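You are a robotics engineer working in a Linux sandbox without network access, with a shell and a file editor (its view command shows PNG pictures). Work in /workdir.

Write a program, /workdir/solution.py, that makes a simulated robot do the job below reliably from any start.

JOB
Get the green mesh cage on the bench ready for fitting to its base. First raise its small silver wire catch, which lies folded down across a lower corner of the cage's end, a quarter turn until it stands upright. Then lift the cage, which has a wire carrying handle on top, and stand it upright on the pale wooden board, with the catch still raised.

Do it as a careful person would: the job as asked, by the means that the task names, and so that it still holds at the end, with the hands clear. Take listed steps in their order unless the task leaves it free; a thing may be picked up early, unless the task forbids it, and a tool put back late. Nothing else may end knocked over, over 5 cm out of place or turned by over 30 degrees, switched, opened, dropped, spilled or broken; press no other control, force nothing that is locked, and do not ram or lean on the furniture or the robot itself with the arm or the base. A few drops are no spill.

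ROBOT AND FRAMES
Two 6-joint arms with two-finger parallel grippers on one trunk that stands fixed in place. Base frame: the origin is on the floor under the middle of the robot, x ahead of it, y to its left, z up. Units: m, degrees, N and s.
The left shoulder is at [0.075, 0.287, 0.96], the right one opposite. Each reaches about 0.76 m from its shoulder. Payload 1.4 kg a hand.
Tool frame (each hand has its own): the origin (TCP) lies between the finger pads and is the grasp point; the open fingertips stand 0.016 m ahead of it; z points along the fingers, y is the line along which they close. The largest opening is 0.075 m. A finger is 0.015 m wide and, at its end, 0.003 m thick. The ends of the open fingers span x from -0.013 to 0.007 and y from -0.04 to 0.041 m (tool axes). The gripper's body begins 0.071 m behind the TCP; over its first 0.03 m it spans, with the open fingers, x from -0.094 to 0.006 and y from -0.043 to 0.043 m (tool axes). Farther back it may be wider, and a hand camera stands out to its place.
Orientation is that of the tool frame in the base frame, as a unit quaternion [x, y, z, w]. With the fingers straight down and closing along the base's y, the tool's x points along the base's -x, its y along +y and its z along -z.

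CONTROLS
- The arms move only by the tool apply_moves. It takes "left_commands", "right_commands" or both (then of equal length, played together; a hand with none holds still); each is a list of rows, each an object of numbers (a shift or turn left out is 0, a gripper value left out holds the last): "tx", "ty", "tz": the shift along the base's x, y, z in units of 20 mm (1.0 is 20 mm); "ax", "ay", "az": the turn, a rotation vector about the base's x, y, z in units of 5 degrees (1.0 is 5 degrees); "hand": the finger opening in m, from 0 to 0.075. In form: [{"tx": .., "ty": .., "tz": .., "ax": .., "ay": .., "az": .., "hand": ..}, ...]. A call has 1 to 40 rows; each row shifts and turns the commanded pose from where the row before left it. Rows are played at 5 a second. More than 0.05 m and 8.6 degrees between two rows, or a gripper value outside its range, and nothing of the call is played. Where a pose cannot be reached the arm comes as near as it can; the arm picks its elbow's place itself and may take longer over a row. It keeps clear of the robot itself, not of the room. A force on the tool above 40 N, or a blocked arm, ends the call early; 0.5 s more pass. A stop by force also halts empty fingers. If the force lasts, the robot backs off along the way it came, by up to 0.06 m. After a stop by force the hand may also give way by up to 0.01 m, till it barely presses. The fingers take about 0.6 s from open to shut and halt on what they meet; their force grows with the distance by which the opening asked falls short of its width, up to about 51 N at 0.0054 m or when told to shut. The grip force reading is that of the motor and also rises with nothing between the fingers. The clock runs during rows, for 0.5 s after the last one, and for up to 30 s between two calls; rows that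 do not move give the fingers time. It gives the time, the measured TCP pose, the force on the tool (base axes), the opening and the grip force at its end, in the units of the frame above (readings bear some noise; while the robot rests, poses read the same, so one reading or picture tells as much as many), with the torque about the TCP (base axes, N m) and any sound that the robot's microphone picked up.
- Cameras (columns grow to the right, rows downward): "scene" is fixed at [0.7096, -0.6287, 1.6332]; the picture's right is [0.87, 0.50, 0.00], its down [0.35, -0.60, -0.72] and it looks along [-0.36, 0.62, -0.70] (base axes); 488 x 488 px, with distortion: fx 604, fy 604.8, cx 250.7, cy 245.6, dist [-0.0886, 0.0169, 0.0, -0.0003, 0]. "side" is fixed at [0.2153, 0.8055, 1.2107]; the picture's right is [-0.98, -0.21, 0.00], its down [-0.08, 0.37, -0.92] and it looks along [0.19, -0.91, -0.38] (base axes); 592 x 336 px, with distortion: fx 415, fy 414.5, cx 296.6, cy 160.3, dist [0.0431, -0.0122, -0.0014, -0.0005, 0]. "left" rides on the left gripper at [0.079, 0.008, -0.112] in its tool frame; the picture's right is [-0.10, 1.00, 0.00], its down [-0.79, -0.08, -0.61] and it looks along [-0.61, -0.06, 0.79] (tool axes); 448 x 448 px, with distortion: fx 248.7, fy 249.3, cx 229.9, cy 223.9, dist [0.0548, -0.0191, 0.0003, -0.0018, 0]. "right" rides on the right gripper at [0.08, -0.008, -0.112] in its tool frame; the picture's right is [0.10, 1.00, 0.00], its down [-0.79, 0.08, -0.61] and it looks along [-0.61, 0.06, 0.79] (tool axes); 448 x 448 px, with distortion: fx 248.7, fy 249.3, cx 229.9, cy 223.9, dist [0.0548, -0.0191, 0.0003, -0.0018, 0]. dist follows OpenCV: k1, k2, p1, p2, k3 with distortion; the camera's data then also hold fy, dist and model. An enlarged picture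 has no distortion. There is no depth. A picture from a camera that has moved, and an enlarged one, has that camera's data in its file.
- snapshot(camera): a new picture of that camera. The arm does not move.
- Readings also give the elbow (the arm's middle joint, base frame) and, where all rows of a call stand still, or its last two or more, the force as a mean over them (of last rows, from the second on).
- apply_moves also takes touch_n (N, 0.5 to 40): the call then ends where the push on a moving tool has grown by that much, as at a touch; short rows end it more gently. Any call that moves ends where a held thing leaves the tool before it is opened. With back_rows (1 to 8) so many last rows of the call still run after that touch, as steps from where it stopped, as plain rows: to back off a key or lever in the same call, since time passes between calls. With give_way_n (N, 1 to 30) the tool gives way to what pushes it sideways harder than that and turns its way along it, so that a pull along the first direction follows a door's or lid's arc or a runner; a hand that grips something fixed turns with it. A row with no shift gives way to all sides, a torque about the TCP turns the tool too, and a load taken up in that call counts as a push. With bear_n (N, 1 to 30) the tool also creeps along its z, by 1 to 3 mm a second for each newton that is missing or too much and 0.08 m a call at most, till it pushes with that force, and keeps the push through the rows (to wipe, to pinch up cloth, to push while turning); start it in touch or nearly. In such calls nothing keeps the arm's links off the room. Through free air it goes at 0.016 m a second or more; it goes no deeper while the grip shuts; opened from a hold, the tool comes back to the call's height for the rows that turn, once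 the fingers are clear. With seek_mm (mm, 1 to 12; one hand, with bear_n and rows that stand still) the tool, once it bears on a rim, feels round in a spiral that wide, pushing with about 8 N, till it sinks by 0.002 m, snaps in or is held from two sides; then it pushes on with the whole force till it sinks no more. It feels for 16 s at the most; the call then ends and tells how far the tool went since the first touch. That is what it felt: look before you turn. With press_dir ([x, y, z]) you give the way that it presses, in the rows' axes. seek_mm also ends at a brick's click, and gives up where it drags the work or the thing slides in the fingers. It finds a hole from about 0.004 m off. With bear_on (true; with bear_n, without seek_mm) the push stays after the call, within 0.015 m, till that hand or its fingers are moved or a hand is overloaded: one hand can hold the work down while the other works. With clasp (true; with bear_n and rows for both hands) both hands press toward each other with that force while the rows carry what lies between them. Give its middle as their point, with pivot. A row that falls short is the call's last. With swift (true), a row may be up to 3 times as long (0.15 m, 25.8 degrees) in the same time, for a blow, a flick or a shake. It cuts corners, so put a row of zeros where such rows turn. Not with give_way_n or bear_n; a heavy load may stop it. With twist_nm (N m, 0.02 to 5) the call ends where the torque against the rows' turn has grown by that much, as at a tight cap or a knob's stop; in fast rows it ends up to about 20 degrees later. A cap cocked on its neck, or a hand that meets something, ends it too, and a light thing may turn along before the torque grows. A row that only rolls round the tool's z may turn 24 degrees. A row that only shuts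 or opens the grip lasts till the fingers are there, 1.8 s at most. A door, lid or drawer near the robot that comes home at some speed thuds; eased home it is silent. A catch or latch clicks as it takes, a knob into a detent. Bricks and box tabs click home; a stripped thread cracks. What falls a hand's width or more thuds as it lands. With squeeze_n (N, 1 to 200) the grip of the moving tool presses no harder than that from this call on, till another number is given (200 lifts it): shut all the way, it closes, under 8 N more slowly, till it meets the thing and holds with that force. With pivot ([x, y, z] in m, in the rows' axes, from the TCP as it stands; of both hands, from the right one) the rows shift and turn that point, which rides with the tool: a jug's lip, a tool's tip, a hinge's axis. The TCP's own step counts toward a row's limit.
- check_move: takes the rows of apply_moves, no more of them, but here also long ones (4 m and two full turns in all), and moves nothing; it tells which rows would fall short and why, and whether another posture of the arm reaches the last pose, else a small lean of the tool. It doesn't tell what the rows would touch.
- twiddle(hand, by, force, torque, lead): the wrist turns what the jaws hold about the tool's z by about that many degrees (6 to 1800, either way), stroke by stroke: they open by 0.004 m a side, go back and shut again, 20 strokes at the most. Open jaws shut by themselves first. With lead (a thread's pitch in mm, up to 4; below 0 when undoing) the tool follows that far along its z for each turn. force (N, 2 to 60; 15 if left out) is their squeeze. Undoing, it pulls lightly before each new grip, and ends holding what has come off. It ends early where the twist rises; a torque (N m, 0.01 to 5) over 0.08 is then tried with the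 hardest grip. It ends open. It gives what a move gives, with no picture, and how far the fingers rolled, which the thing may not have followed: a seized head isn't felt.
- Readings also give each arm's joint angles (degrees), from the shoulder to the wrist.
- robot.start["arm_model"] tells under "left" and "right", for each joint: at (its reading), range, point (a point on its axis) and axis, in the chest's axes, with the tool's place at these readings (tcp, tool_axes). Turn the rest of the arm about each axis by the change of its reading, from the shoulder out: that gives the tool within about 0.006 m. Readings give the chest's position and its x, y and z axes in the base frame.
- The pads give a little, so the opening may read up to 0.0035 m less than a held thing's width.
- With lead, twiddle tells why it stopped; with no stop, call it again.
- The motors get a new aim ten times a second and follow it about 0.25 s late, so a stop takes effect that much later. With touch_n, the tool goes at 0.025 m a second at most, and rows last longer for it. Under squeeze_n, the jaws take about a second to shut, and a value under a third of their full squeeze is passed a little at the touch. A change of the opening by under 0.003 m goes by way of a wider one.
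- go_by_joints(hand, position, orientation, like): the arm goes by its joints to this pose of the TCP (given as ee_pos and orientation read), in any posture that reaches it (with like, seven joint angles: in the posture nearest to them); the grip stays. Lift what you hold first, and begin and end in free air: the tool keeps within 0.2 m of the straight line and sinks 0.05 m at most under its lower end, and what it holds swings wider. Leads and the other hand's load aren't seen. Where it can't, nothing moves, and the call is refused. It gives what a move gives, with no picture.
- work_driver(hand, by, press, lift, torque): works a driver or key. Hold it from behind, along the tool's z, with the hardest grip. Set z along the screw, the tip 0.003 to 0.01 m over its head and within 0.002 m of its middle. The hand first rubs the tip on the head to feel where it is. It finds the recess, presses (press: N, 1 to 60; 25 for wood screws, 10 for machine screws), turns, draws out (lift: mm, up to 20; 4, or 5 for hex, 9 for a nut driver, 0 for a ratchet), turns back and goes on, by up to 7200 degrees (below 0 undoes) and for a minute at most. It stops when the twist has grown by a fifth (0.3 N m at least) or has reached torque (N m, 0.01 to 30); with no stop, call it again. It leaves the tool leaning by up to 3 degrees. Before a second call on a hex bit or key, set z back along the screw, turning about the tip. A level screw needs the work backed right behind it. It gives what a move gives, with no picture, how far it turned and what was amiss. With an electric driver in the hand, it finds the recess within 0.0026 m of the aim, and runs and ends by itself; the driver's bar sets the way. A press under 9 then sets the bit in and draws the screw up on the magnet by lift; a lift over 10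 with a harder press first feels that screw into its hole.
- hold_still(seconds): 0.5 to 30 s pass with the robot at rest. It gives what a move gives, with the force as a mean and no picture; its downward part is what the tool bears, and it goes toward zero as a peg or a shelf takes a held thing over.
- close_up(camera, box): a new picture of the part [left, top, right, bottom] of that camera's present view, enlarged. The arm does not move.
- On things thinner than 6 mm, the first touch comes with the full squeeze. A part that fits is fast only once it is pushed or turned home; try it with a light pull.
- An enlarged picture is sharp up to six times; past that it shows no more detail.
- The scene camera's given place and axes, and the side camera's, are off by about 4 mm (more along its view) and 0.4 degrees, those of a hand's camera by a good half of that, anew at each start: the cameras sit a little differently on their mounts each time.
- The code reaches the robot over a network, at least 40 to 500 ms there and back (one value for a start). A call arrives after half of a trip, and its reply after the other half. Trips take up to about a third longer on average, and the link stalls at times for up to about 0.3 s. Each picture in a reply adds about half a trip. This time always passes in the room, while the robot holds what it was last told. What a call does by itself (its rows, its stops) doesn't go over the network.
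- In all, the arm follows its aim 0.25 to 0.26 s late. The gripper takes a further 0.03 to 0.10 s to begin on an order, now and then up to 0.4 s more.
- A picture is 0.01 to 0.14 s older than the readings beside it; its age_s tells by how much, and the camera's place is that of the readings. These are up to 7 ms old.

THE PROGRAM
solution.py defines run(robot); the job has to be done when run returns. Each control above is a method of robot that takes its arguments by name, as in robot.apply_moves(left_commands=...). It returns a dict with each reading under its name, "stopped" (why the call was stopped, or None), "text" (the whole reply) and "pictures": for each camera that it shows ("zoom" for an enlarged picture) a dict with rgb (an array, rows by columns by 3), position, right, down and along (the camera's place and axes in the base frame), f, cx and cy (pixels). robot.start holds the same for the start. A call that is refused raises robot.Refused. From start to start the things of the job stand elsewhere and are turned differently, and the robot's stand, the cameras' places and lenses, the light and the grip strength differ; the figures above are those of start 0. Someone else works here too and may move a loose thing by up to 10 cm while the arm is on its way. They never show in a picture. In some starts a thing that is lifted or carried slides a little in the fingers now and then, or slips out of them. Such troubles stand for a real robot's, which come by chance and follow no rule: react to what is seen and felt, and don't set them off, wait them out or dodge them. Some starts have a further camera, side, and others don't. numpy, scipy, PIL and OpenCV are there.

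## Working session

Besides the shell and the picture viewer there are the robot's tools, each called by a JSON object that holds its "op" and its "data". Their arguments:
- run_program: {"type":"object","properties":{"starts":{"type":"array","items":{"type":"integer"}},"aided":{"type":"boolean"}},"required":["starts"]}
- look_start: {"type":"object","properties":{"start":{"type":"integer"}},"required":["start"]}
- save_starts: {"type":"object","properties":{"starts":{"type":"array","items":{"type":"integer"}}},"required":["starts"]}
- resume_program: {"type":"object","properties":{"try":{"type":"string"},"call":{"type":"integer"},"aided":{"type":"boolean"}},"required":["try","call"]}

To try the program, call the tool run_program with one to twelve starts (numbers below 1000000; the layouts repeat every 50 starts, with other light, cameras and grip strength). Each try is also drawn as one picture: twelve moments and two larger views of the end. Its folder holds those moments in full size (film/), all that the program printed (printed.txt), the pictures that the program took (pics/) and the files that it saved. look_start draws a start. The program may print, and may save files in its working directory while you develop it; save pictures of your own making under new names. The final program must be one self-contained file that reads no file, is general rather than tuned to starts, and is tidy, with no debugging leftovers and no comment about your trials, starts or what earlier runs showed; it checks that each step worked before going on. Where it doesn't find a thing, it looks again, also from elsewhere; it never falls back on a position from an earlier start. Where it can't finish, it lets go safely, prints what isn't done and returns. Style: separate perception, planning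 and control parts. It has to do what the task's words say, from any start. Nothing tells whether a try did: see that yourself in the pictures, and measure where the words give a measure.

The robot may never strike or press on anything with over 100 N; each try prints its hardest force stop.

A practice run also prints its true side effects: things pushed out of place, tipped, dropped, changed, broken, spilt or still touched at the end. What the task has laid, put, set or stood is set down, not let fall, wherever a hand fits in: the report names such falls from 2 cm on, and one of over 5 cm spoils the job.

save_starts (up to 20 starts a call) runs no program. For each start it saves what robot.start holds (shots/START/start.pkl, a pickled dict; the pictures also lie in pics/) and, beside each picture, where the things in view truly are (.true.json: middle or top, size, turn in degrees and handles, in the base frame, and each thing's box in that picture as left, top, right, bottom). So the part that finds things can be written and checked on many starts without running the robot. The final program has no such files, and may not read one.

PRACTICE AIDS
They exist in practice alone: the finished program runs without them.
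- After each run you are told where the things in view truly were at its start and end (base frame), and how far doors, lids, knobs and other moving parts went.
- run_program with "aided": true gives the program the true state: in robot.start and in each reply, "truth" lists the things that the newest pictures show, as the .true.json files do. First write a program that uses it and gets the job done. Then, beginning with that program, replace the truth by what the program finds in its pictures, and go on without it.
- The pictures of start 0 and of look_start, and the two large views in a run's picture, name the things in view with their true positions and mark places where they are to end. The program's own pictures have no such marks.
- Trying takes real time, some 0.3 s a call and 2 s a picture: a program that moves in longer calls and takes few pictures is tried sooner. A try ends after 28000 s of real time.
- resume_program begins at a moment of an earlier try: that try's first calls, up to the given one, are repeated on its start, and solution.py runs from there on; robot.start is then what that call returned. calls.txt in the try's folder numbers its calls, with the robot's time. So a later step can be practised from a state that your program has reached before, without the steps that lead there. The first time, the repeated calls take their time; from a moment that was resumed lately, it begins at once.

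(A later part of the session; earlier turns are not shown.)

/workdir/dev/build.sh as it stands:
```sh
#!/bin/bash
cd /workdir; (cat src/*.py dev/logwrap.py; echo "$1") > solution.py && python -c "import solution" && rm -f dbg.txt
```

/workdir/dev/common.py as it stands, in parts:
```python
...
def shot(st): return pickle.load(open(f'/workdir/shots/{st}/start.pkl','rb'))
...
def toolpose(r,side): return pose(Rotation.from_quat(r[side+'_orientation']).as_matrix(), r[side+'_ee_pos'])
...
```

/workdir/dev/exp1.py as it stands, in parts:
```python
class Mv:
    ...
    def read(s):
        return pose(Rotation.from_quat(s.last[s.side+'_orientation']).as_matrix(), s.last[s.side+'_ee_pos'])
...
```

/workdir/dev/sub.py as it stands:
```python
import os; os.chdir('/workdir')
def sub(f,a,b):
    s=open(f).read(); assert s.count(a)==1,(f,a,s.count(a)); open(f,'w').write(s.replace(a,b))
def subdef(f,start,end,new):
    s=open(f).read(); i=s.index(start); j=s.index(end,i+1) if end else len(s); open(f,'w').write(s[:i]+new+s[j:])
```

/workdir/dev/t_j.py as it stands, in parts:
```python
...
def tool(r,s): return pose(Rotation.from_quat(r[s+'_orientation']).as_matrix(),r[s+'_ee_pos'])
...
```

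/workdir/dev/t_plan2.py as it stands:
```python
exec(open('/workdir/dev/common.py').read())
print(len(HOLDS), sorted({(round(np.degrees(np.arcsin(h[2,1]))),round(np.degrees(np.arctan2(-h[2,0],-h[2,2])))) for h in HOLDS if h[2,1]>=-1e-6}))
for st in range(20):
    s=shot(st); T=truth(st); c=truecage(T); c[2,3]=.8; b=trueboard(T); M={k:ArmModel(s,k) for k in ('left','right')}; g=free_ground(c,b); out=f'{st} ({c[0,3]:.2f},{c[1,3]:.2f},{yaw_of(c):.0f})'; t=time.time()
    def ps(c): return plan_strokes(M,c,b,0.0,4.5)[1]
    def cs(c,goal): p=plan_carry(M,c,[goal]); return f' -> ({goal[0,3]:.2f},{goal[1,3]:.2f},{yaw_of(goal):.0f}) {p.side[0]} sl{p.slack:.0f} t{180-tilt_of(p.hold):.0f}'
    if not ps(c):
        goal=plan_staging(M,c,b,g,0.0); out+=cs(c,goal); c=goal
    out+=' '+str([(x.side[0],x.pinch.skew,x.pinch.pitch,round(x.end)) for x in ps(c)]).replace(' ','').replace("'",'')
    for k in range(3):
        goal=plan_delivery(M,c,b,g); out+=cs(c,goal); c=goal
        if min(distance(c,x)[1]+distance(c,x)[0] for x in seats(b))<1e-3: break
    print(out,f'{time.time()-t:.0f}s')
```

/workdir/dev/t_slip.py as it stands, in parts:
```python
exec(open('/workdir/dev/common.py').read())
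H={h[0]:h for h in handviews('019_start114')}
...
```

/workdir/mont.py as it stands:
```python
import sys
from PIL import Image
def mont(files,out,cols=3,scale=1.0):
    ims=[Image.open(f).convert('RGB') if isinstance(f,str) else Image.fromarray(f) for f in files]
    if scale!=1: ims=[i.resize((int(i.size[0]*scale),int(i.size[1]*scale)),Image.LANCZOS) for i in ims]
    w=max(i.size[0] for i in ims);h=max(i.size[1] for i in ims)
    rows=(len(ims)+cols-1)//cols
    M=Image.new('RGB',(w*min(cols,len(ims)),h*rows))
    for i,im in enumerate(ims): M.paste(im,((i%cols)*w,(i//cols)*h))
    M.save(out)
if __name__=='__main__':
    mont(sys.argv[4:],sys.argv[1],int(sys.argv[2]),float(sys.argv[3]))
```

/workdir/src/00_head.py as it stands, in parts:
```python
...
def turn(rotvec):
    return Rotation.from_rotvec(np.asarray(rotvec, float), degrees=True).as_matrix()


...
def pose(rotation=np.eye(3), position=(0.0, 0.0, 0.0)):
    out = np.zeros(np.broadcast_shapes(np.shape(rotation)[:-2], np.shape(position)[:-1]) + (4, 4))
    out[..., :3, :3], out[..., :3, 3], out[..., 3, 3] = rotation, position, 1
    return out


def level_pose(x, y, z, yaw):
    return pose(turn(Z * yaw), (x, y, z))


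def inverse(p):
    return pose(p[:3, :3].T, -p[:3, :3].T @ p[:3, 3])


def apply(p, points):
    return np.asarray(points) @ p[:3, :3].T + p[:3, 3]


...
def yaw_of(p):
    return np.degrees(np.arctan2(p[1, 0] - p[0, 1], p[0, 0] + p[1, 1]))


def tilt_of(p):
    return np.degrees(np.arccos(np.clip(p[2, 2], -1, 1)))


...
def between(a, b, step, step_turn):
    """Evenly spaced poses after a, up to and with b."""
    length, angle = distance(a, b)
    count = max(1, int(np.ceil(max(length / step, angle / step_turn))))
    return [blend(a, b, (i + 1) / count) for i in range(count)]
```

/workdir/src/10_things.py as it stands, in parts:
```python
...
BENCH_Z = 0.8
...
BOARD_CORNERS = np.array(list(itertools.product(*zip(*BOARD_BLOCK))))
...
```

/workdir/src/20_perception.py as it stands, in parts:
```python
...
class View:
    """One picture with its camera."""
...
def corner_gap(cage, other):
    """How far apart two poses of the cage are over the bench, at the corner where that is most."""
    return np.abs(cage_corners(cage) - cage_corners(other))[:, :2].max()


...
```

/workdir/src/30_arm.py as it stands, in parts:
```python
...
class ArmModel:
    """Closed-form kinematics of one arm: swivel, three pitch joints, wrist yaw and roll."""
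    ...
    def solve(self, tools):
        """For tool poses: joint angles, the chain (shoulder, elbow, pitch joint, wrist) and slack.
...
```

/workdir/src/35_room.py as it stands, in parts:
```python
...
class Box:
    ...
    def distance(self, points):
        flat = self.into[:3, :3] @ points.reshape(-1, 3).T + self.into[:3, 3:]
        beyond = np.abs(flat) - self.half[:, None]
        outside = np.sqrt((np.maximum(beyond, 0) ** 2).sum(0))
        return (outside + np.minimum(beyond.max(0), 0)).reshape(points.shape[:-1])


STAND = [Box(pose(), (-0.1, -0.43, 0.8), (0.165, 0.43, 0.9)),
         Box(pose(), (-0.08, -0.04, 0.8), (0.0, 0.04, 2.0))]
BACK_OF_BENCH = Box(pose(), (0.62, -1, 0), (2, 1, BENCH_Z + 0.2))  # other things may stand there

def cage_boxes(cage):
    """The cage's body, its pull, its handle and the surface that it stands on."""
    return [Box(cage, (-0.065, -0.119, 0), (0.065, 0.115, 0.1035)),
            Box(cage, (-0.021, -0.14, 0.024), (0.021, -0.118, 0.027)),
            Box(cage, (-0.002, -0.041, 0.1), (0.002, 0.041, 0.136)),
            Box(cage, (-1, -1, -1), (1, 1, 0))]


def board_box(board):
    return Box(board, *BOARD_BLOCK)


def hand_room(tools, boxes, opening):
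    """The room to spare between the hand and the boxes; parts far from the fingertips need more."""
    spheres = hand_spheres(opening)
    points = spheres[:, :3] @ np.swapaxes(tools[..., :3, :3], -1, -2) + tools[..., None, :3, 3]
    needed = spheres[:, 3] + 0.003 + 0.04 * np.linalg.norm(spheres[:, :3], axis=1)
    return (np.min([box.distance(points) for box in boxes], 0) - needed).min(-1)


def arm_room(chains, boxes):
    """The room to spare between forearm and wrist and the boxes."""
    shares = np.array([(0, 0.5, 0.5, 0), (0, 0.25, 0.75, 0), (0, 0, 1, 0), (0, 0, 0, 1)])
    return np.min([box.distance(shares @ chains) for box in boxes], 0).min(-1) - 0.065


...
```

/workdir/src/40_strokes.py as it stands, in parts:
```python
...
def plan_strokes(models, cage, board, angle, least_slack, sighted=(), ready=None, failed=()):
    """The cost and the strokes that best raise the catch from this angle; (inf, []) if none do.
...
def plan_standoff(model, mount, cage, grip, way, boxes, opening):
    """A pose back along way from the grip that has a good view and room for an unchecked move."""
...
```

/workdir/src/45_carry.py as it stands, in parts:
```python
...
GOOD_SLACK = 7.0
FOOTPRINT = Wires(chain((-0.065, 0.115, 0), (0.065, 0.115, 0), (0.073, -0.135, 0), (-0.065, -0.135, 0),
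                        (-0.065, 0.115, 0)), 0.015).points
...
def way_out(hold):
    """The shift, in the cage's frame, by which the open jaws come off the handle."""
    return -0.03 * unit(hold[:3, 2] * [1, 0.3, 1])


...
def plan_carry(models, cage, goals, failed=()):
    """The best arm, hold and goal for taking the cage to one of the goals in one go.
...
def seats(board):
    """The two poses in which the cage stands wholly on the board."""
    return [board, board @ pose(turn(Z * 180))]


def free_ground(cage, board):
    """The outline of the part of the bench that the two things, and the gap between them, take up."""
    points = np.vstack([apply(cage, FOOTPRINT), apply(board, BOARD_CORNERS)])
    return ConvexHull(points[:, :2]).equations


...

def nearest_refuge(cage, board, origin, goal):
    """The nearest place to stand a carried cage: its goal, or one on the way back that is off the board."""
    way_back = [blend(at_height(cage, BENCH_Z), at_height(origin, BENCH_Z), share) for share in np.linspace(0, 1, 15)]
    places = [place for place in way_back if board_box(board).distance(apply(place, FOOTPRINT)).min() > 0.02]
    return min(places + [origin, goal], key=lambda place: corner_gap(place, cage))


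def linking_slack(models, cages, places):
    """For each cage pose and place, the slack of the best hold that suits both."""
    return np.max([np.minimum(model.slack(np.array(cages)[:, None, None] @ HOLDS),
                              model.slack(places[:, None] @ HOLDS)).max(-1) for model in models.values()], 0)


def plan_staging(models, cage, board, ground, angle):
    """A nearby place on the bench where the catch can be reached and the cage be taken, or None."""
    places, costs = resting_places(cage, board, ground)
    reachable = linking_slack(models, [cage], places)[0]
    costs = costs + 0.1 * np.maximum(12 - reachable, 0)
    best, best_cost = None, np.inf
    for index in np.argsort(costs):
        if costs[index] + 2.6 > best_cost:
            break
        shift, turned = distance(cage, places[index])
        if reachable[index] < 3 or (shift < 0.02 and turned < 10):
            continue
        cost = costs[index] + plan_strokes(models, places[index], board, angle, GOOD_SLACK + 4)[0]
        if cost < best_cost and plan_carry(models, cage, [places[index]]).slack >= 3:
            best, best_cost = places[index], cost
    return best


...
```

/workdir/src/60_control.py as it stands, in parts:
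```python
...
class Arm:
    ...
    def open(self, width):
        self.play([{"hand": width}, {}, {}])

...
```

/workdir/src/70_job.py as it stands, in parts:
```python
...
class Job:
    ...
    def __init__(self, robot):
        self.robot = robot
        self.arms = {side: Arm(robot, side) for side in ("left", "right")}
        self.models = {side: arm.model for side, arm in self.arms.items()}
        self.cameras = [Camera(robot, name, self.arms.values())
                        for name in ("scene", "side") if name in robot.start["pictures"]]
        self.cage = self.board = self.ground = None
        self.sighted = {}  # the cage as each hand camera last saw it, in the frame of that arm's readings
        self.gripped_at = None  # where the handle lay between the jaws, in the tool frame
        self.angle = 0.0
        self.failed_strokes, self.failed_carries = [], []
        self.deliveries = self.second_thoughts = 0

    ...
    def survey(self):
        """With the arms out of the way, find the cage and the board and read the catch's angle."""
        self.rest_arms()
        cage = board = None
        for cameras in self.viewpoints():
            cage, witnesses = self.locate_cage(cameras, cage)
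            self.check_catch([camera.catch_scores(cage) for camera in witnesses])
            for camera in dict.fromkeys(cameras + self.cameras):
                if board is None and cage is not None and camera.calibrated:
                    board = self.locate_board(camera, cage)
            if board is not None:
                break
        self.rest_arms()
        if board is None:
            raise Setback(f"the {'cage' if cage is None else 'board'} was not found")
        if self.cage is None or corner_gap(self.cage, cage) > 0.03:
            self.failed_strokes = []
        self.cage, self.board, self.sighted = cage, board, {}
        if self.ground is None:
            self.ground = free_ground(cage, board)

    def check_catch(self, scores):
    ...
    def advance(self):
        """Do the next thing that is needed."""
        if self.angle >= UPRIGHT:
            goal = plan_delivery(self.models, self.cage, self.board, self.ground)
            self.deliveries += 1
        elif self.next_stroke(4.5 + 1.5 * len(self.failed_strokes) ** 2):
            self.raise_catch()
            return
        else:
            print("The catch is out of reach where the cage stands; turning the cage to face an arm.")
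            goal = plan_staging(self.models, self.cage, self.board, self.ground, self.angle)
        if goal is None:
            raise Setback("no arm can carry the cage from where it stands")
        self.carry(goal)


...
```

```bash
cd /workdir && cat > /tmp/e.py <<'E'
exec(open('/workdir/dev/sub.py').read())
C='src/45_carry.py'
subdef(C,'def free_ground(','def nearest_refuge','''class Ground:
    """The part of the bench that is known to be free: where the two things have stood, and between."""

    def __init__(self):
        self.points = np.zeros((0, 3))
        self.front = np.inf  # a thing whose middle is nearer to the robot might tip off the bench's edge

    def add(self, cage, board):
        self.points = np.vstack([self.points, apply(cage, FOOTPRINT), apply(board, BOARD_CORNERS)])
        self.front = min(self.front, cage[0, 3], board[0, 3], self.points[:, 0].min() + 0.1)

    def beyond(self, points):
        """How far the points lie outside of it."""
        outline = ConvexHull(self.points[:, :2]).equations
        return np.maximum((points[..., :2] @ outline[:, :2].T + outline[:, 2]).max(-1), 0)


def resting_places(cage, board, ground):
    """Poses on the bench where the cage can be put down for a while, and the cost of each."""
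    def moved(by):
        places = pose(turn(np.outer(by[:, 2] + yaw_of(cage), Z)), by * [1, 1, 0] + [*cage[:2, 3], BENCH_Z])
        return places, FOOTPRINT @ np.swapaxes(places[:, :3, :3], 1, 2) + places[:, None, :3, 3]

    ticks = np.arange(-8, 9) * 0.025
    moves = np.array(list(itertools.product(ticks, ticks, np.arange(-165, 166, 15))))
    places, rims = moved(moves)
    beyond = ground.beyond(rims).max(1)
    keep = ((beyond < 0.13) & (ground.beyond(places[:, :3, 3]) < 0.01) & (places[:, 0, 3] > ground.front - 0.003)
            & (board_box(board).distance(rims).min(1) > 0.025))
    swept = np.concatenate([moved(share * moves[keep])[1] for share in np.linspace(0.2, 1, 5)], 1)
    astray = np.minimum(ground.beyond(swept), np.maximum(-BACK_OF_BENCH.distance(swept), 0)).max(1)
    cost = 12 * beyond + 2 * np.linalg.norm(moves[:, :2], axis=1) + np.abs(moves[:, 2]) / 250
    return places[keep], cost[keep] + 20 * astray


''')
subdef(C,'def plan_staging(',None,'''def plan_route(models, cage, goals, board, ground, via_board):
    """One of the goals or, if no arm gets the cage there in one go, a place on the way; or None."""
    direct = plan_carry(models, cage, goals)
    if direct.slack >= GOOD_SLACK:
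        return direct.goal
    places, costs = resting_places(cage, board, ground)
    if via_board:
        askew = board @ pose(turn(np.outer(np.arange(0, 360, 15), Z)))
        places, costs = np.concatenate([places, askew]), np.r_[costs, np.ones(len(askew))]
    there, *onward = linking_slack(models, [cage] + goals, places)
    merit = np.minimum(np.minimum(there, np.max(onward, 0)), 14) - 5 * costs - 100 * (there < 3)
    for index in np.argsort(-merit)[:30]:
        first = plan_carry(models, cage, [places[index]])
        second = plan_carry(models, places[index], goals)
        if first.slack >= 3 and min(first.slack, second.slack) > direct.slack + 2:
            return first.goal
    return direct.goal if direct.slack > 0 else None


def plan_staging(models, cage, board, ground, angle):
    """The next stop on the way to a nearby place on the bench where the catch can be reached, or None."""
    places, costs = resting_places(cage, board, ground)
    costs = costs + 0.1 * np.clip(12 - linking_slack(models, [cage], places)[0], 0, 15)
    best, best_cost = None, np.inf
    for index in np.argsort(costs):
        if costs[index] + 2.6 > best_cost:
            break
        if corner_gap(cage, places[index]) > 0.02:
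            cost = costs[index] + plan_strokes(models, places[index], board, angle, GOOD_SLACK + 4)[0]
            if cost < best_cost:
                cost += plan_carry(models, cage, [places[index]]).slack < GOOD_SLACK
            if cost < best_cost:
                best, best_cost = places[index], cost
    return None if best is None else plan_route(models, cage, [best], board, ground, via_board=False)


''')
J='src/70_job.py'
sub(J,'''        self.cage = self.board = self.ground = None
''','''        self.cage = self.board = None
        self.ground = Ground()
''')
sub(J,'''        if self.ground is None:
            self.ground = free_ground(cage, board)
''','''        self.ground.add(cage, board)
''')
sub(J,'plan_delivery(self.models, self.cage, self.board, self.ground)','plan_route(self.models, self.cage, seats(self.board), self.board, self.ground, via_board=True)')
sub('src/35_room.py','(0.62, -1, 0)','(0.6, -1, 0)')
open('dev/common.py','a').write('''
def free_ground(c,b): g=Ground(); g.add(c,b); return g
def plan_delivery(M,c,b,g): return plan_route(M,c,seats(b),b,g,True)
''')
E
python /tmp/e.py; cat > dev/t_mc.py <<'E'
exec(open('/workdir/dev/common.py').read())
seed,n=int(sys.argv[1]),int(sys.argv[2]); rng=np.random.default_rng(seed)
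S=[shot(i) for i in range(20)]; MM=[{k:ArmModel(s,k) for k in ('left','right')} for s in S]; stats=collections.Counter()
mounts={k:inverse(toolpose(S[0],k))@View(S[0]['pictures'][k]).camera for k in ('left','right')}
def free(c,b): return board_box(b).distance(apply(c,FOOTPRINT)).min()>0.02
for it in range(n):
    M=MM[rng.integers(20)]; bx,by=rng.choice([.639,.689,.739]),rng.choice([-.281,-.331]); BT=Box(pose(position=(bx,by,.8)),(-.028,-.028,0),(.028,.028,.2))
    while True:
        c=level_pose(bx+rng.uniform(-.31,-.14),by+rng.uniform(.12,.28),.8,rng.uniform(-180,180)); b=level_pose(bx+rng.uniform(-.3,-.14),by+rng.uniform(.42,.62),.815,rng.choice([0,90])+rng.uniform(-30,30))
        if free(c,b) and BT.distance(apply(c,FOOTPRINT)).min()>.02: break
    g=free_ground(c,b)
    if rng.random()<.4:
        while True:
            a=rng.uniform(0,6.3); r=rng.uniform(.04,.1); c2=level_pose(c[0,3]+r*np.cos(a),c[1,3]+r*np.sin(a),.8,yaw_of(c)+rng.uniform(-20,20))
            if free(c2,b) and apply(c2,FOOTPRINT)[:,0].max()<bx-.03 and c2[0,3]>bx-.32: c=c2; break
    g.add(c,b)
    out=f'{it} bt({bx},{by}) c({c[0,3]:.2f},{c[1,3]:.2f},{yaw_of(c):.0f}) b({b[0,3]:.2f},{b[1,3]:.2f},{yaw_of(b):.0f})'; t=time.time(); hops=[0,0]; low=99; ok=False; clr=[1,1,1]
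    def cs(c,goal):
        global low
        p=plan_carry(M,c,[goal]); low=min(low,p.slack); st=np.array([c]+between(c,goal,.02,5)); g.add(goal,b)
        clr[0]=min(clr[0],min(BT.distance(apply(x,FOOTPRINT)).min() for x in st)); clr[2]=min(clr[2],goal[0,3]-bx+.36)
        so=plan_standoff(M[p.side],mounts[p.side],c,p.hold,way_out(p.hold),STAND+cage_boxes(c),.024); tl=np.concatenate([st@p.hold,[so]])
        clr[1]=min(clr[1],hand_room(tl,[BT],.02).min(),arm_room(M[p.side].solve(tl)[1],[BT]).min()+.02)
        return f' -> ({goal[0,3]:.2f},{goal[1,3]:.2f},{yaw_of(goal):.0f}) {p.side[0]} sl{p.slack:.0f} t{180-tilt_of(p.hold):.0f}'
    for k in range(5):
        ss=plan_strokes(M,c,b,0.0,4.5)[1]
        if ss:
            ok=True; a=0
            for s in ss: clr[1]=min(clr[1],hand_room(c@s.pinch.tool(np.linspace(a,s.end,6)),[BT],.02).min()); a=s.end
            break
        goal=plan_staging(M,c,b,g,0.0)
        if goal is None: break
        out+=cs(c,goal); c=goal; hops[0]+=1
    if ok:
        ok=False; out+=' |'
        for k in range(5):
            goal=plan_delivery(M,c,b,g)
            if goal is None: break
            out+=cs(c,goal); c=goal; hops[1]+=1
            if min(distance(c,x)[1]+distance(c,x)[0] for x in seats(b))<1e-3: ok=True; break
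    stats[(ok,*hops)]+=1; stats['low']+=low<7
    if not ok or sum(hops)>2 or time.time()-t>25 or clr[0]<.015 or clr[1]<.015 or clr[2]<.045: print(ok,out,np.round(clr,3),f'{time.time()-t:.0f}s',flush=True)
print(stats)
E
(OMP_NUM_THREADS=1 python dev/t_mc.py 1 150 > /tmp/m1.txt &  OMP_NUM_THREADS=1 python dev/t_mc.py 2 150 > /tmp/m2.txt; wait); cat /tmp/m1.txt /tmp/m2.txt
```

```text
True 42 bt(0.689,-0.281) c(0.38,-0.11,101) b(0.39,0.17,-11) -> (0.36,-0.11,161) r sl25 t14 | -> (0.39,0.17,169) l sl19 t30 [0.172 0.22  0.028] 2s
True 61 bt(0.739,-0.281) c(0.44,-0.15,133) b(0.49,0.20,79) -> (0.41,-0.10,163) r sl20 t14 | -> (0.49,0.20,-101) l sl16 t31 [0.195 0.216 0.031] 2s
True 104 bt(0.689,-0.331) c(0.54,-0.13,73) b(0.53,0.11,-25) -> (0.51,-0.13,73) r sl32 t31 -> (0.54,-0.21,178) r sl30 t44 | -> (0.53,0.11,155) r sl17 t50 [0.063 0.094 0.182] 6s
True 113 bt(0.639,-0.331) c(0.33,-0.11,-120) b(0.36,0.27,116) -> (0.30,-0.03,135) l sl23 t44 | -> (0.36,0.27,116) l sl23 t15 [0.228 0.305 0.026] 9s
Counter({(True, 1, 1): 101, (True, 0, 1): 47, (True, 2, 1): 1, (True, 0, 2): 1, 'low': np.int64(0)})
True 102 bt(0.689,-0.281) c(0.40,-0.05,116) b(0.41,0.24,27) -> (0.37,-0.08,161) r sl23 t14 | -> (0.41,0.24,-153) l sl22 t20 [0.233 0.255 0.043] 4s
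Counter({(True, 1, 1): 105, (True, 0, 1): 44, (True, 0, 2): 1, 'low': np.int64(0)})
```

```bash
cd /workdir && cat > /tmp/e.py <<'E'
exec(open('/workdir/dev/sub.py').read())
sub('src/45_carry.py','min(self.front, cage[0, 3], board[0, 3], self.points[:, 0].min() + 0.1)','min(self.front, cage[0, 3], board[0, 3])')
E
python /tmp/e.py; (OMP_NUM_THREADS=1 python dev/t_mc.py 1 170 > /tmp/m1.txt &  OMP_NUM_THREADS=1 python dev/t_mc.py 3 170 > /tmp/m2.txt; wait); cat /tmp/m1.txt /tmp/m2.txt; python dev/t_plan2.py | tail -20 | cut -c1-140; dev/build.sh
```

```text
True 104 bt(0.689,-0.331) c(0.54,-0.13,73) b(0.53,0.11,-25) -> (0.54,-0.13,88) r sl30 t31 -> (0.54,-0.21,178) r sl31 t44 | -> (0.53,0.11,155) r sl17 t50 [0.063 0.094 0.199] 6s
Counter({(True, 1, 1): 114, (True, 0, 1): 53, (True, 0, 2): 2, (True, 2, 1): 1, 'low': np.int64(0)})
Counter({(True, 1, 1): 116, (True, 0, 1): 52, (True, 0, 2): 2, 'low': np.int64(0)})
0 (0.54,-0.09,-77) [(r,0,40,56),(r,-90,40,92)] -> (0.48,0.25,1) r sl17 t67 0s
1 (0.41,-0.12,-9) [(r,0,50,26),(r,-90,63,92)] -> (0.43,0.23,-17) l sl17 t33 0s
2 (0.39,-0.05,3) -> (0.41,-0.05,-12) r sl16 t14 [(r,0,50,31),(r,-90,63,92)] -> (0.46,0.30,1) l sl20 t20 1s
3 (0.46,-0.11,77) -> (0.49,-0.09,-163) r sl18 t31 [(l,0,40,51),(l,-90,33,92)] -> (0.36,0.18,-171) l sl18 t40 3s
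4 (0.38,-0.17,177) [(l,0,40,51),(l,-90,33,92)] -> (0.43,0.10,178) r sl16 t31 0s
5 (0.53,-0.07,-78) [(r,0,40,56),(r,-90,40,92)] -> (0.45,0.15,-78) r sl16 t44 0s
6 (0.47,0.00,-67) [(r,0,40,56),(r,-90,40,92)] -> (0.44,0.25,8) l sl16 t30 0s
7 (0.51,-0.10,93) -> (0.51,-0.12,-177) r sl38 t44 [(l,0,40,56),(l,-90,33,92)] -> (0.52,0.12,-83) l sl22 t50 1s
8 (0.44,-0.03,-89) -> (0.47,-0.03,-59) r sl30 t28 [(r,0,40,66),(r,-90,40,92)] -> (0.36,0.20,-5) l sl18 t26 1s
9 (0.53,-0.11,-74) [(r,0,40,56),(r,-90,40,92)] -> (0.41,0.15,-30) r sl20 t42 0s
10 (0.38,-0.10,-1) -> (0.43,-0.12,-16) r sl18 t14 [(r,0,50,26),(r,-84,63,92)] -> (0.45,0.16,2) l sl29 t40 2s
11 (0.46,-0.01,-70) -> (0.46,0.02,-55) r sl18 t28 [(r,0,40,61),(r,-90,40,92)] -> (0.43,0.32,17) l sl18 t26 1s
12 (0.54,-0.09,27) -> (0.54,-0.06,-63) r sl14 t51 [(r,0,40,56),(r,-90,40,92)] -> (0.48,0.14,-90) l sl29 t47 1s
13 (0.47,-0.14,-132) [(l,0,40,36),(l,-84,26,92)] -> (0.54,0.10,-83) r sl19 t50 0s
14 (0.43,-0.14,-106) -> (0.46,-0.09,179) l sl26 t56 [(l,0,40,56),(l,-90,33,92)] -> (0.54,0.16,-85) l sl26 t44 2s
15 (0.48,-0.20,5) -> (0.48,-0.15,-25) r sl30 t20 [(r,0,50,26),(r,-84,63,92)] -> (0.43,0.21,4) l sl21 t47 3s
16 (0.51,-0.17,-155) [(l,0,40,51),(l,-90,26,92)] -> (0.54,0.10,-77) r sl16 t50 0s
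17 (0.53,-0.09,-56) [(r,0,40,56),(r,-90,40,92)] -> (0.52,0.15,-90) l sl29 t47 0s
18 (0.49,-0.07,-118) -> (0.51,-0.04,-118) r sl16 t30 [(l,0,40,46),(l,-90,33,92)] -> (0.57,0.17,-99) l sl23 t42 1s
19 (0.42,-0.18,-91) -> (0.45,-0.13,-166) r sl16 t20 [(l,0,40,51),(l,-90,33,92)] -> (0.42,0.14,-74) l sl24 t44 2s
```

{"op": "run_program", "data": {"starts": [107,114,151,152,153,157,158,160,162,163,165,168], "aided": true}}

```text
start 107: the program ran to its end; ended at 336 s after 185 calls; force stops 0; side effects: none; picture: runs/020_start107/film.png
truly, at the start (base frame, m): green cage catch middle [0.633, -0.038, 0.83], turned to -0.0 degrees (shut 0.0, open 90.0); mesh cage middle [0.514, -0.092, 0.869], turned 93.0 degrees; cage base board middle [0.522, 0.125, 0.807], turned 7.0 degrees; green cage flap middle [0.63, -0.091, 0.852], turned to -0.0 degrees (shut 0.0, open 230.0)
truly, at the end (base frame, m): green cage catch middle [0.408, 0.045, 0.861], turned to 90.0 degrees (shut 0.0, open 90.0); mesh cage middle [0.52, 0.124, 0.884], turned -83.0 degrees; cage base board middle [0.522, 0.125, 0.807], turned 7.0 degrees
truly, parts that move: green cage catch turns from 0 (shut) to 90 (open) degrees: -0 at the start, -0 to 90 on the way, 90 at the end; green cage flap turns from 0 (shut) to 230 (open) degrees: -0 at the start, -0 to 4.7 on the way, 0 at the end; long-nose pliers handle turns from 0 (shut) to 30 (open) degrees: 0 at the start, 0 to 0 on the way, 0 at the end
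The catch is out of reach where the cage stands; turning the cage to face an arm.
Done: the catch is raised and the cage is on the board.

start 114: the program ran to its end; ended at 401 s after 199 calls; force stops 0; side effects: none; picture: runs/020_start114/film.png
truly, at the start (base frame, m): green cage catch middle [0.301, -0.16, 0.83], turned to -0.0 degrees (shut 0.0, open 90.0); mesh cage middle [0.431, -0.146, 0.869], turned -106.0 degrees; cage base board middle [0.537, 0.157, 0.807], turned -175.0 degrees; green cage flap middle [0.32, -0.112, 0.852], turned to -0.0 degrees (shut 0.0, open 230.0); bottle cap middle [0.689, -0.281, 0.995], turned -70.0 degrees; water bottle middle [0.689, -0.281, 0.899], turned -70.0 degrees
truly, at the end (base frame, m): green cage catch middle [0.42, 0.079, 0.861], turned to 90.0 degrees (shut 0.0, open 90.0); mesh cage middle [0.535, 0.154, 0.884], turned -85.0 degrees; cage base board middle [0.537, 0.157, 0.807], turned -175.0 degrees
truly, parts that move: green cage catch turns from 0 (shut) to 90 (open) degrees: -0 at the start, -0 to 90 on the way, 90 at the end; green cage flap turns from 0 (shut) to 230 (open) degrees: -0 at the start, -0 to 1.4 on the way, 0.1 at the end; long-nose pliers handle turns from 0 (shut) to 30 (open) degrees: 0 at the start, 0 to 0 on the way, 0 at the end
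The catch is out of reach where the cage stands; turning the cage to face an arm.
Setback: the left hand's camera does not see the cage where it should be.
Done: the catch is raised and the cage is on the board.

start 151: the program ran to its end; ended at 241 s after 145 calls; force stops 0; side effects: none; picture: runs/020_start151/film.png
truly, at the start (base frame, m): green cage catch middle [0.444, -0.251, 0.83], turned to -0.0 degrees (shut 0.0, open 90.0); mesh cage middle [0.415, -0.124, 0.869], turned -9.0 degrees; cage base board middle [0.426, 0.234, 0.807], turned -107.0 degrees; green cage flap middle [0.394, -0.238, 0.852], turned to -0.0 degrees (shut 0.0, open 230.0)
truly, at the end (base frame, m): green cage catch middle [0.455, 0.095, 0.861], turned to 90.0 degrees (shut 0.0, open 90.0); mesh cage middle [0.43, 0.23, 0.884], turned -17.0 degrees; cage base board middle [0.426, 0.234, 0.807], turned -107.0 degrees
truly, parts that move: green cage catch turns from 0 (shut) to 90 (open) degrees: -0 at the start, -0 to 90 on the way, 90 at the end; green cage flap turns from 0 (shut) to 230 (open) degrees: -0 at the start, -0 to 1.6 on the way, -0 at the end; long-nose pliers handle turns from 0 (shut) to 30 (open) degrees: 0 at the start, 0 to 0 on the way, 0 at the end
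Done: the catch is raised and the cage is on the board.

start 152: the program ran to its end; ended at 294 s after 125 calls; force stops 0; side effects: none; picture: runs/020_start152/film.png
truly, at the start (base frame, m): green cage catch middle [0.445, -0.167, 0.83], turned to -0.0 degrees (shut 0.0, open 90.0); mesh cage middle [0.391, -0.048, 0.869], turned 3.0 degrees; cage base board middle [0.461, 0.305, 0.807], turned 91.0 degrees; green cage flap middle [0.392, -0.164, 0.852], turned to -0.0 degrees (shut 0.0, open 230.0)
truly, at the end (base frame, m): green cage catch middle [0.535, 0.184, 0.861], turned to 89.9 degrees (shut 0.0, open 90.0); mesh cage middle [0.468, 0.304, 0.884], turned 1.0 degrees; cage base board middle [0.461, 0.305, 0.807], turned 91.0 degrees
truly, parts that move: green cage catch turns from 0 (shut) to 90 (open) degrees: -0 at the start, -0 to 90 on the way, 89.9 at the end; green cage flap turns from 0 (shut) to 230 (open) degrees: -0 at the start, -0 to 1 on the way, -0 at the end; long-nose pliers handle turns from 0 (shut) to 30 (open) degrees: 0 at the start, 0 to 0 on the way, 0 at the end
Done: the catch is raised and the cage is on the board.

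start 153: the program ran to its end; ended at 415 s after 198 calls; force stops 0; side effects: none; picture: runs/020_start153/film.png
truly, at the start (base frame, m): green cage catch middle [0.593, -0.088, 0.83], turned to -0.0 degrees (shut 0.0, open 90.0); mesh cage middle [0.464, -0.108, 0.869], turned 77.0 degrees; cage base board middle [0.357, 0.183, 0.807], turned -81.0 degrees; green cage flap middle [0.576, -0.138, 0.852], turned to -0.0 degrees (shut 0.0, open 230.0); bottle cap middle [0.639, -0.331, 0.995], turned -70.0 degrees; water bottle middle [0.639, -0.331, 0.899], turned -70.0 degrees; wire frame middle [0.663, -0.331, 0.808], turned -92.0 degrees; wire frame middle [0.667, -0.33, 0.812], turned -92.0 degrees; wire frame middle [0.663, -0.327, 0.801], turned -91.0 degrees; wire frame middle [0.673, -0.322, 0.814], turned -84.0 degrees; wire frame middle [0.671, -0.327, 0.81], turned -84.0 degrees; wire frame middle [0.668, -0.332, 0.805], turned -91.0 degrees; wire frame middle [0.67, -0.32, 0.803], turned -84.0 degrees; wire frame middle [0.675, -0.328, 0.807], turned -84.0 degrees
truly, at the end (base frame, m): green cage catch middle [0.271, 0.293, 0.861], turned to 90.0 degrees (shut 0.0, open 90.0); mesh cage middle [0.354, 0.184, 0.884], turned -171.0 degrees; cage base board middle [0.357, 0.183, 0.807], turned -81.0 degrees; green cage flap middle [0.34, 0.299, 0.867], turned to 0.1 degrees (shut 0.0, open 230.0)
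truly, parts that move: green cage catch turns from 0 (shut) to 90 (open) degrees: -0 at the start, -0 to 90 on the way, 90 at the end; green cage flap turns from 0 (shut) to 230 (open) degrees: -0 at the start, -0 to 1.4 on the way, 0.1 at the end; long-nose pliers handle turns from 0 (shut) to 30 (open) degrees: 0 at the start, 0 to 0 on the way, 0 at the end
The catch is out of reach where the cage stands; turning the cage to face an arm.
Setback: the cage is not where it was.
The catch is out of reach where the cage stands; turning the cage to face an arm.
Done: the catch is raised and the cage is on the board.

start 157: the program ran to its end; ended at 406 s after 195 calls; force stops 0; side effects: none; picture: runs/020_start157/film.png
truly, at the start (base frame, m): green cage catch middle [0.633, -0.038, 0.83], turned to -0.0 degrees (shut 0.0, open 90.0); mesh cage middle [0.514, -0.092, 0.869], turned 93.0 degrees; cage base board middle [0.522, 0.125, 0.807], turned 7.0 degrees; green cage flap middle [0.63, -0.091, 0.852], turned to -0.0 degrees (shut 0.0, open 230.0)
truly, at the end (base frame, m): green cage catch middle [0.407, 0.045, 0.861], turned to 90.0 degrees (shut 0.0, open 90.0); mesh cage middle [0.52, 0.124, 0.884], turned -83.0 degrees; cage base board middle [0.522, 0.125, 0.807], turned 7.0 degrees
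truly, parts that move: green cage catch turns from 0 (shut) to 90 (open) degrees: -0 at the start, -0 to 90 on the way, 90 at the end; green cage flap turns from 0 (shut) to 230 (open) degrees: -0 at the start, -0 to 0.4 on the way, -0 at the end; long-nose pliers handle turns from 0 (shut) to 30 (open) degrees: 0 at the start, 0 to 0 on the way, 0 at the end
The catch is out of reach where the cage stands; turning the cage to face an arm.
Done: the catch is raised and the cage is on the board.

start 158: the program ran to its end; ended at 314 s after 169 calls; force stops 0; side effects: none; picture: runs/020_start158/film.png
truly, at the start (base frame, m): green cage catch middle [0.319, -0.088, 0.83], turned to -0.0 degrees (shut 0.0, open 90.0); mesh cage middle [0.439, -0.038, 0.869], turned -89.0 degrees; cage base board middle [0.363, 0.195, 0.807], turned 85.0 degrees; green cage flap middle [0.323, -0.036, 0.852], turned to -0.0 degrees (shut 0.0, open 230.0); bottle cap middle [0.639, -0.281, 0.995], turned -70.0 degrees; water bottle middle [0.639, -0.281, 0.899], turned -70.0 degrees; wire frame middle [0.663, -0.281, 0.808], turned -92.0 degrees; wire frame middle [0.667, -0.28, 0.812], turned -92.0 degrees; wire frame middle [0.663, -0.277, 0.801], turned -91.0 degrees; wire frame middle [0.671, -0.277, 0.81], turned -84.0 degrees; wire frame middle [0.673, -0.272, 0.814], turned -84.0 degrees; wire frame middle [0.668, -0.282, 0.805], turned -91.0 degrees; wire frame middle [0.67, -0.27, 0.803], turned -84.0 degrees; wire frame middle [0.675, -0.278, 0.807], turned -84.0 degrees
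truly, at the end (base frame, m): green cage catch middle [0.421, 0.065, 0.861], turned to 90.0 degrees (shut 0.0, open 90.0); mesh cage middle [0.366, 0.191, 0.884], turned -5.0 degrees; cage base board middle [0.363, 0.195, 0.807], turned 85.0 degrees
truly, parts that move: green cage catch turns from 0 (shut) to 90 (open) degrees: -0 at the start, -0 to 90 on the way, 90 at the end; green cage flap turns from 0 (shut) to 230 (open) degrees: -0 at the start, -0 to 0.1 on the way, 0.1 at the end; long-nose pliers handle turns from 0 (shut) to 30 (open) degrees: 0 at the start, 0 to 0 on the way, 0 at the end
The catch is out of reach where the cage stands; turning the cage to face an arm.
Done: the catch is raised and the cage is on the board.

start 160: the program ran to its end; ended at 378 s after 220 calls; force stops 0; side effects: none; picture: runs/020_start160/film.png
truly, at the start (base frame, m): green cage catch middle [0.432, -0.224, 0.83], turned to -0.0 degrees (shut 0.0, open 90.0); mesh cage middle [0.385, -0.102, 0.869], turned -1.0 degrees; cage base board middle [0.449, 0.156, 0.807], turned 92.0 degrees; green cage flap middle [0.38, -0.218, 0.852], turned to -0.0 degrees (shut 0.0, open 230.0); bottle cap middle [0.689, -0.331, 0.995], turned -70.0 degrees; water bottle middle [0.689, -0.331, 0.899], turned -70.0 degrees; wire frame middle [0.713, -0.331, 0.808], turned -92.0 degrees; wire frame middle [0.717, -0.33, 0.812], turned -92.0 degrees; wire frame middle [0.713, -0.327, 0.801], turned -91.0 degrees; wire frame middle [0.721, -0.327, 0.81], turned -84.0 degrees; wire frame middle [0.723, -0.322, 0.814], turned -84.0 degrees; wire frame middle [0.718, -0.332, 0.805], turned -91.0 degrees; wire frame middle [0.72, -0.32, 0.803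], turned -84.0 degrees; wire frame middle [0.725, -0.328, 0.807], turned -84.0 degrees
truly, at the end (base frame, m): green cage catch middle [0.524, 0.034, 0.861], turned to 90.0 degrees (shut 0.0, open 90.0); mesh cage middle [0.455, 0.153, 0.884], turned 2.0 degrees; cage base board middle [0.449, 0.156, 0.807], turned 92.0 degrees
truly, parts that move: green cage catch turns from 0 (shut) to 90 (open) degrees: -0 at the start, -0 to 90 on the way, 90 at the end; green cage flap turns from 0 (shut) to 230 (open) degrees: -0 at the start, -0 to 5.1 on the way, -0 at the end; long-nose pliers handle turns from 0 (shut) to 30 (open) degrees: 0 at the start, 0 to 0 on the way, 0 at the end
The catch is out of reach where the cage stands; turning the cage to face an arm.
Setback: the cage has slid in the fingers.
Done: the catch is raised and the cage is on the board.

start 162: the program ran to its end; ended at 391 s after 189 calls; force stops 0; side effects: none; picture: runs/020_start162/film.png
truly, at the start (base frame, m): green cage catch middle [0.639, -0.173, 0.83], turned to -0.0 degrees (shut 0.0, open 90.0); mesh cage middle [0.54, -0.087, 0.869], turned 27.0 degrees; cage base board middle [0.48, 0.14, 0.807], turned 0.0 degrees; green cage flap middle [0.59, -0.192, 0.852], turned to -0.0 degrees (shut 0.0, open 230.0); bottle cap middle [0.689, -0.331, 0.995], turned -70.0 degrees; water bottle middle [0.689, -0.331, 0.899], turned -70.0 degrees; wire frame middle [0.713, -0.331, 0.808], turned -92.0 degrees; wire frame middle [0.717, -0.33, 0.812], turned -92.0 degrees; wire frame middle [0.713, -0.327, 0.801], turned -91.0 degrees; wire frame middle [0.721, -0.327, 0.81], turned -84.0 degrees; wire frame middle [0.723, -0.322, 0.814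], turned -84.0 degrees; wire frame middle [0.718, -0.332, 0.805], turned -91.0 degrees; wire frame middle [0.72, -0.32, 0.803], turned -84.0 degrees; wire frame middle [0.725, -0.328, 0.807], turned -84.0 degrees
truly, at the end (base frame, m): green cage catch middle [0.357, 0.073, 0.861], turned to 90.0 degrees (shut 0.0, open 90.0); mesh cage middle [0.478, 0.138, 0.884], turned -90.0 degrees; cage base board middle [0.48, 0.14, 0.807], turned 0.0 degrees
truly, parts that move: green cage catch turns from 0 (shut) to 90 (open) degrees: -0 at the start, -0 to 90 on the way, 90 at the end; green cage flap turns from 0 (shut) to 230 (open) degrees: -0 at the start, -0 to 1.1 on the way, -0 at the end; long-nose pliers handle turns from 0 (shut) to 30 (open) degrees: 0 at the start, 0 to 0 on the way, 0 at the end
The catch is out of reach where the cage stands; turning the cage to face an arm.
Setback: the cage is not where it was.
The catch is out of reach where the cage stands; turning the cage to face an arm.
Done: the catch is raised and the cage is on the board.

start 163: the program ran to its end; ended at 224 s after 122 calls; force stops 0; side effects: none; picture: runs/020_start163/film.png
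truly, at the start (base frame, m): green cage catch middle [0.348, -0.097, 0.83], turned to -0.0 degrees (shut 0.0, open 90.0); mesh cage middle [0.47, -0.143, 0.869], turned -132.0 degrees; cage base board middle [0.535, 0.102, 0.807], turned 7.0 degrees; green cage flap middle [0.387, -0.063, 0.852], turned to -0.0 degrees (shut 0.0, open 230.0); bottle cap middle [0.689, -0.381, 0.995], turned -70.0 degrees; water bottle middle [0.689, -0.381, 0.899], turned -70.0 degrees; wire frame middle [0.713, -0.381, 0.808], turned -92.0 degrees; wire frame middle [0.717, -0.38, 0.812], turned -92.0 degrees; wire frame middle [0.713, -0.377, 0.801], turned -91.0 degrees; wire frame middle [0.721, -0.377, 0.81], turned -84.0 degrees; wire frame middle [0.723, -0.372, 0.814], turned -84.0 degrees; wire frame middle [0.718, -0.382, 0.805], turned -91.0 degrees; wire frame middle [0.72, -0.37, 0.803], turned -84.0 degrees; wire frame middle [0.725, -0.378, 0.807], turned -84.0 degrees
truly, at the end (base frame, m): green cage catch middle [0.419, 0.018, 0.861], turned to 90.0 degrees (shut 0.0, open 90.0); mesh cage middle [0.531, 0.098, 0.884], turned -83.0 degrees; cage base board middle [0.535, 0.102, 0.807], turned 7.0 degrees
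truly, parts that move: green cage catch turns from 0 (shut) to 90 (open) degrees: -0 at the start, -0 to 90 on the way, 90 at the end; green cage flap turns from 0 (shut) to 230 (open) degrees: -0 at the start, -0 to 0.1 on the way, -0 at the end; long-nose pliers handle turns from 0 (shut) to 30 (open) degrees: 0 at the start, 0 to 0 on the way, 0 at the end
Setback: the cage has slid in the fingers.
Done: the catch is raised and the cage is on the board.

start 165: the program ran to its end; ended at 348 s after 168 calls; force stops 0; side effects: none; picture: runs/020_start165/film.png
truly, at the start (base frame, m): green cage catch middle [0.544, -0.322, 0.83], turned to -0.0 degrees (shut 0.0, open 90.0); mesh cage middle [0.486, -0.205, 0.869], turned 5.0 degrees; cage base board middle [0.431, 0.213, 0.807], turned -86.0 degrees; green cage flap middle [0.491, -0.321, 0.852], turned to -0.0 degrees (shut 0.0, open 230.0); bottle cap middle [0.689, -0.331, 0.995], turned -70.0 degrees; water bottle middle [0.689, -0.331, 0.899], turned -70.0 degrees
truly, at the end (base frame, m): green cage catch middle [0.507, 0.094, 0.861], turned to 90.0 degrees (shut 0.0, open 90.0); mesh cage middle [0.435, 0.211, 0.884], turned 4.0 degrees; cage base board middle [0.431, 0.213, 0.807], turned -86.0 degrees
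truly, parts that move: green cage catch turns from 0 (shut) to 90 (open) degrees: -0 at the start, -0 to 90 on the way, 90 at the end; green cage flap turns from 0 (shut) to 230 (open) degrees: -0 at the start, -0 to 1.4 on the way, -0 at the end; long-nose pliers handle turns from 0 (shut) to 30 (open) degrees: 0 at the start, 0 to 0 on the way, 0 at the end
The catch is out of reach where the cage stands; turning the cage to face an arm.
Setback: the cage has slid in the fingers.
Done: the catch is raised and the cage is on the board.

start 168: the program ran to its end; ended at 321 s after 173 calls; force stops 0; side effects: none; picture: runs/020_start168/film.png
truly, at the start (base frame, m): green cage catch middle [0.356, -0.052, 0.83], turned to -0.0 degrees (shut 0.0, open 90.0); mesh cage middle [0.485, -0.067, 0.869], turned -118.0 degrees; cage base board middle [0.57, 0.169, 0.807], turned 171.0 degrees; green cage flap middle [0.385, -0.009, 0.852], turned to -0.0 degrees (shut 0.0, open 230.0)
truly, at the end (base frame, m): green cage catch middle [0.44, 0.122, 0.861], turned to 90.0 degrees (shut 0.0, open 90.0); mesh cage middle [0.569, 0.167, 0.884], turned -99.0 degrees; cage base board middle [0.57, 0.169, 0.807], turned 171.0 degrees
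truly, parts that move: green cage catch turns from 0 (shut) to 90 (open) degrees: -0 at the start, -0 to 90 on the way, 90 at the end; green cage flap turns from 0 (shut) to 230 (open) degrees: -0 at the start, -0 to 0.2 on the way, -0 at the end; long-nose pliers handle turns from 0 (shut) to 30 (open) degrees: 0 at the start, 0 to 0 on the way, 0 at the end
The catch is out of reach where the cage stands; turning the cage to face an arm.
Done: the catch is raised and the cage is on the board.
```

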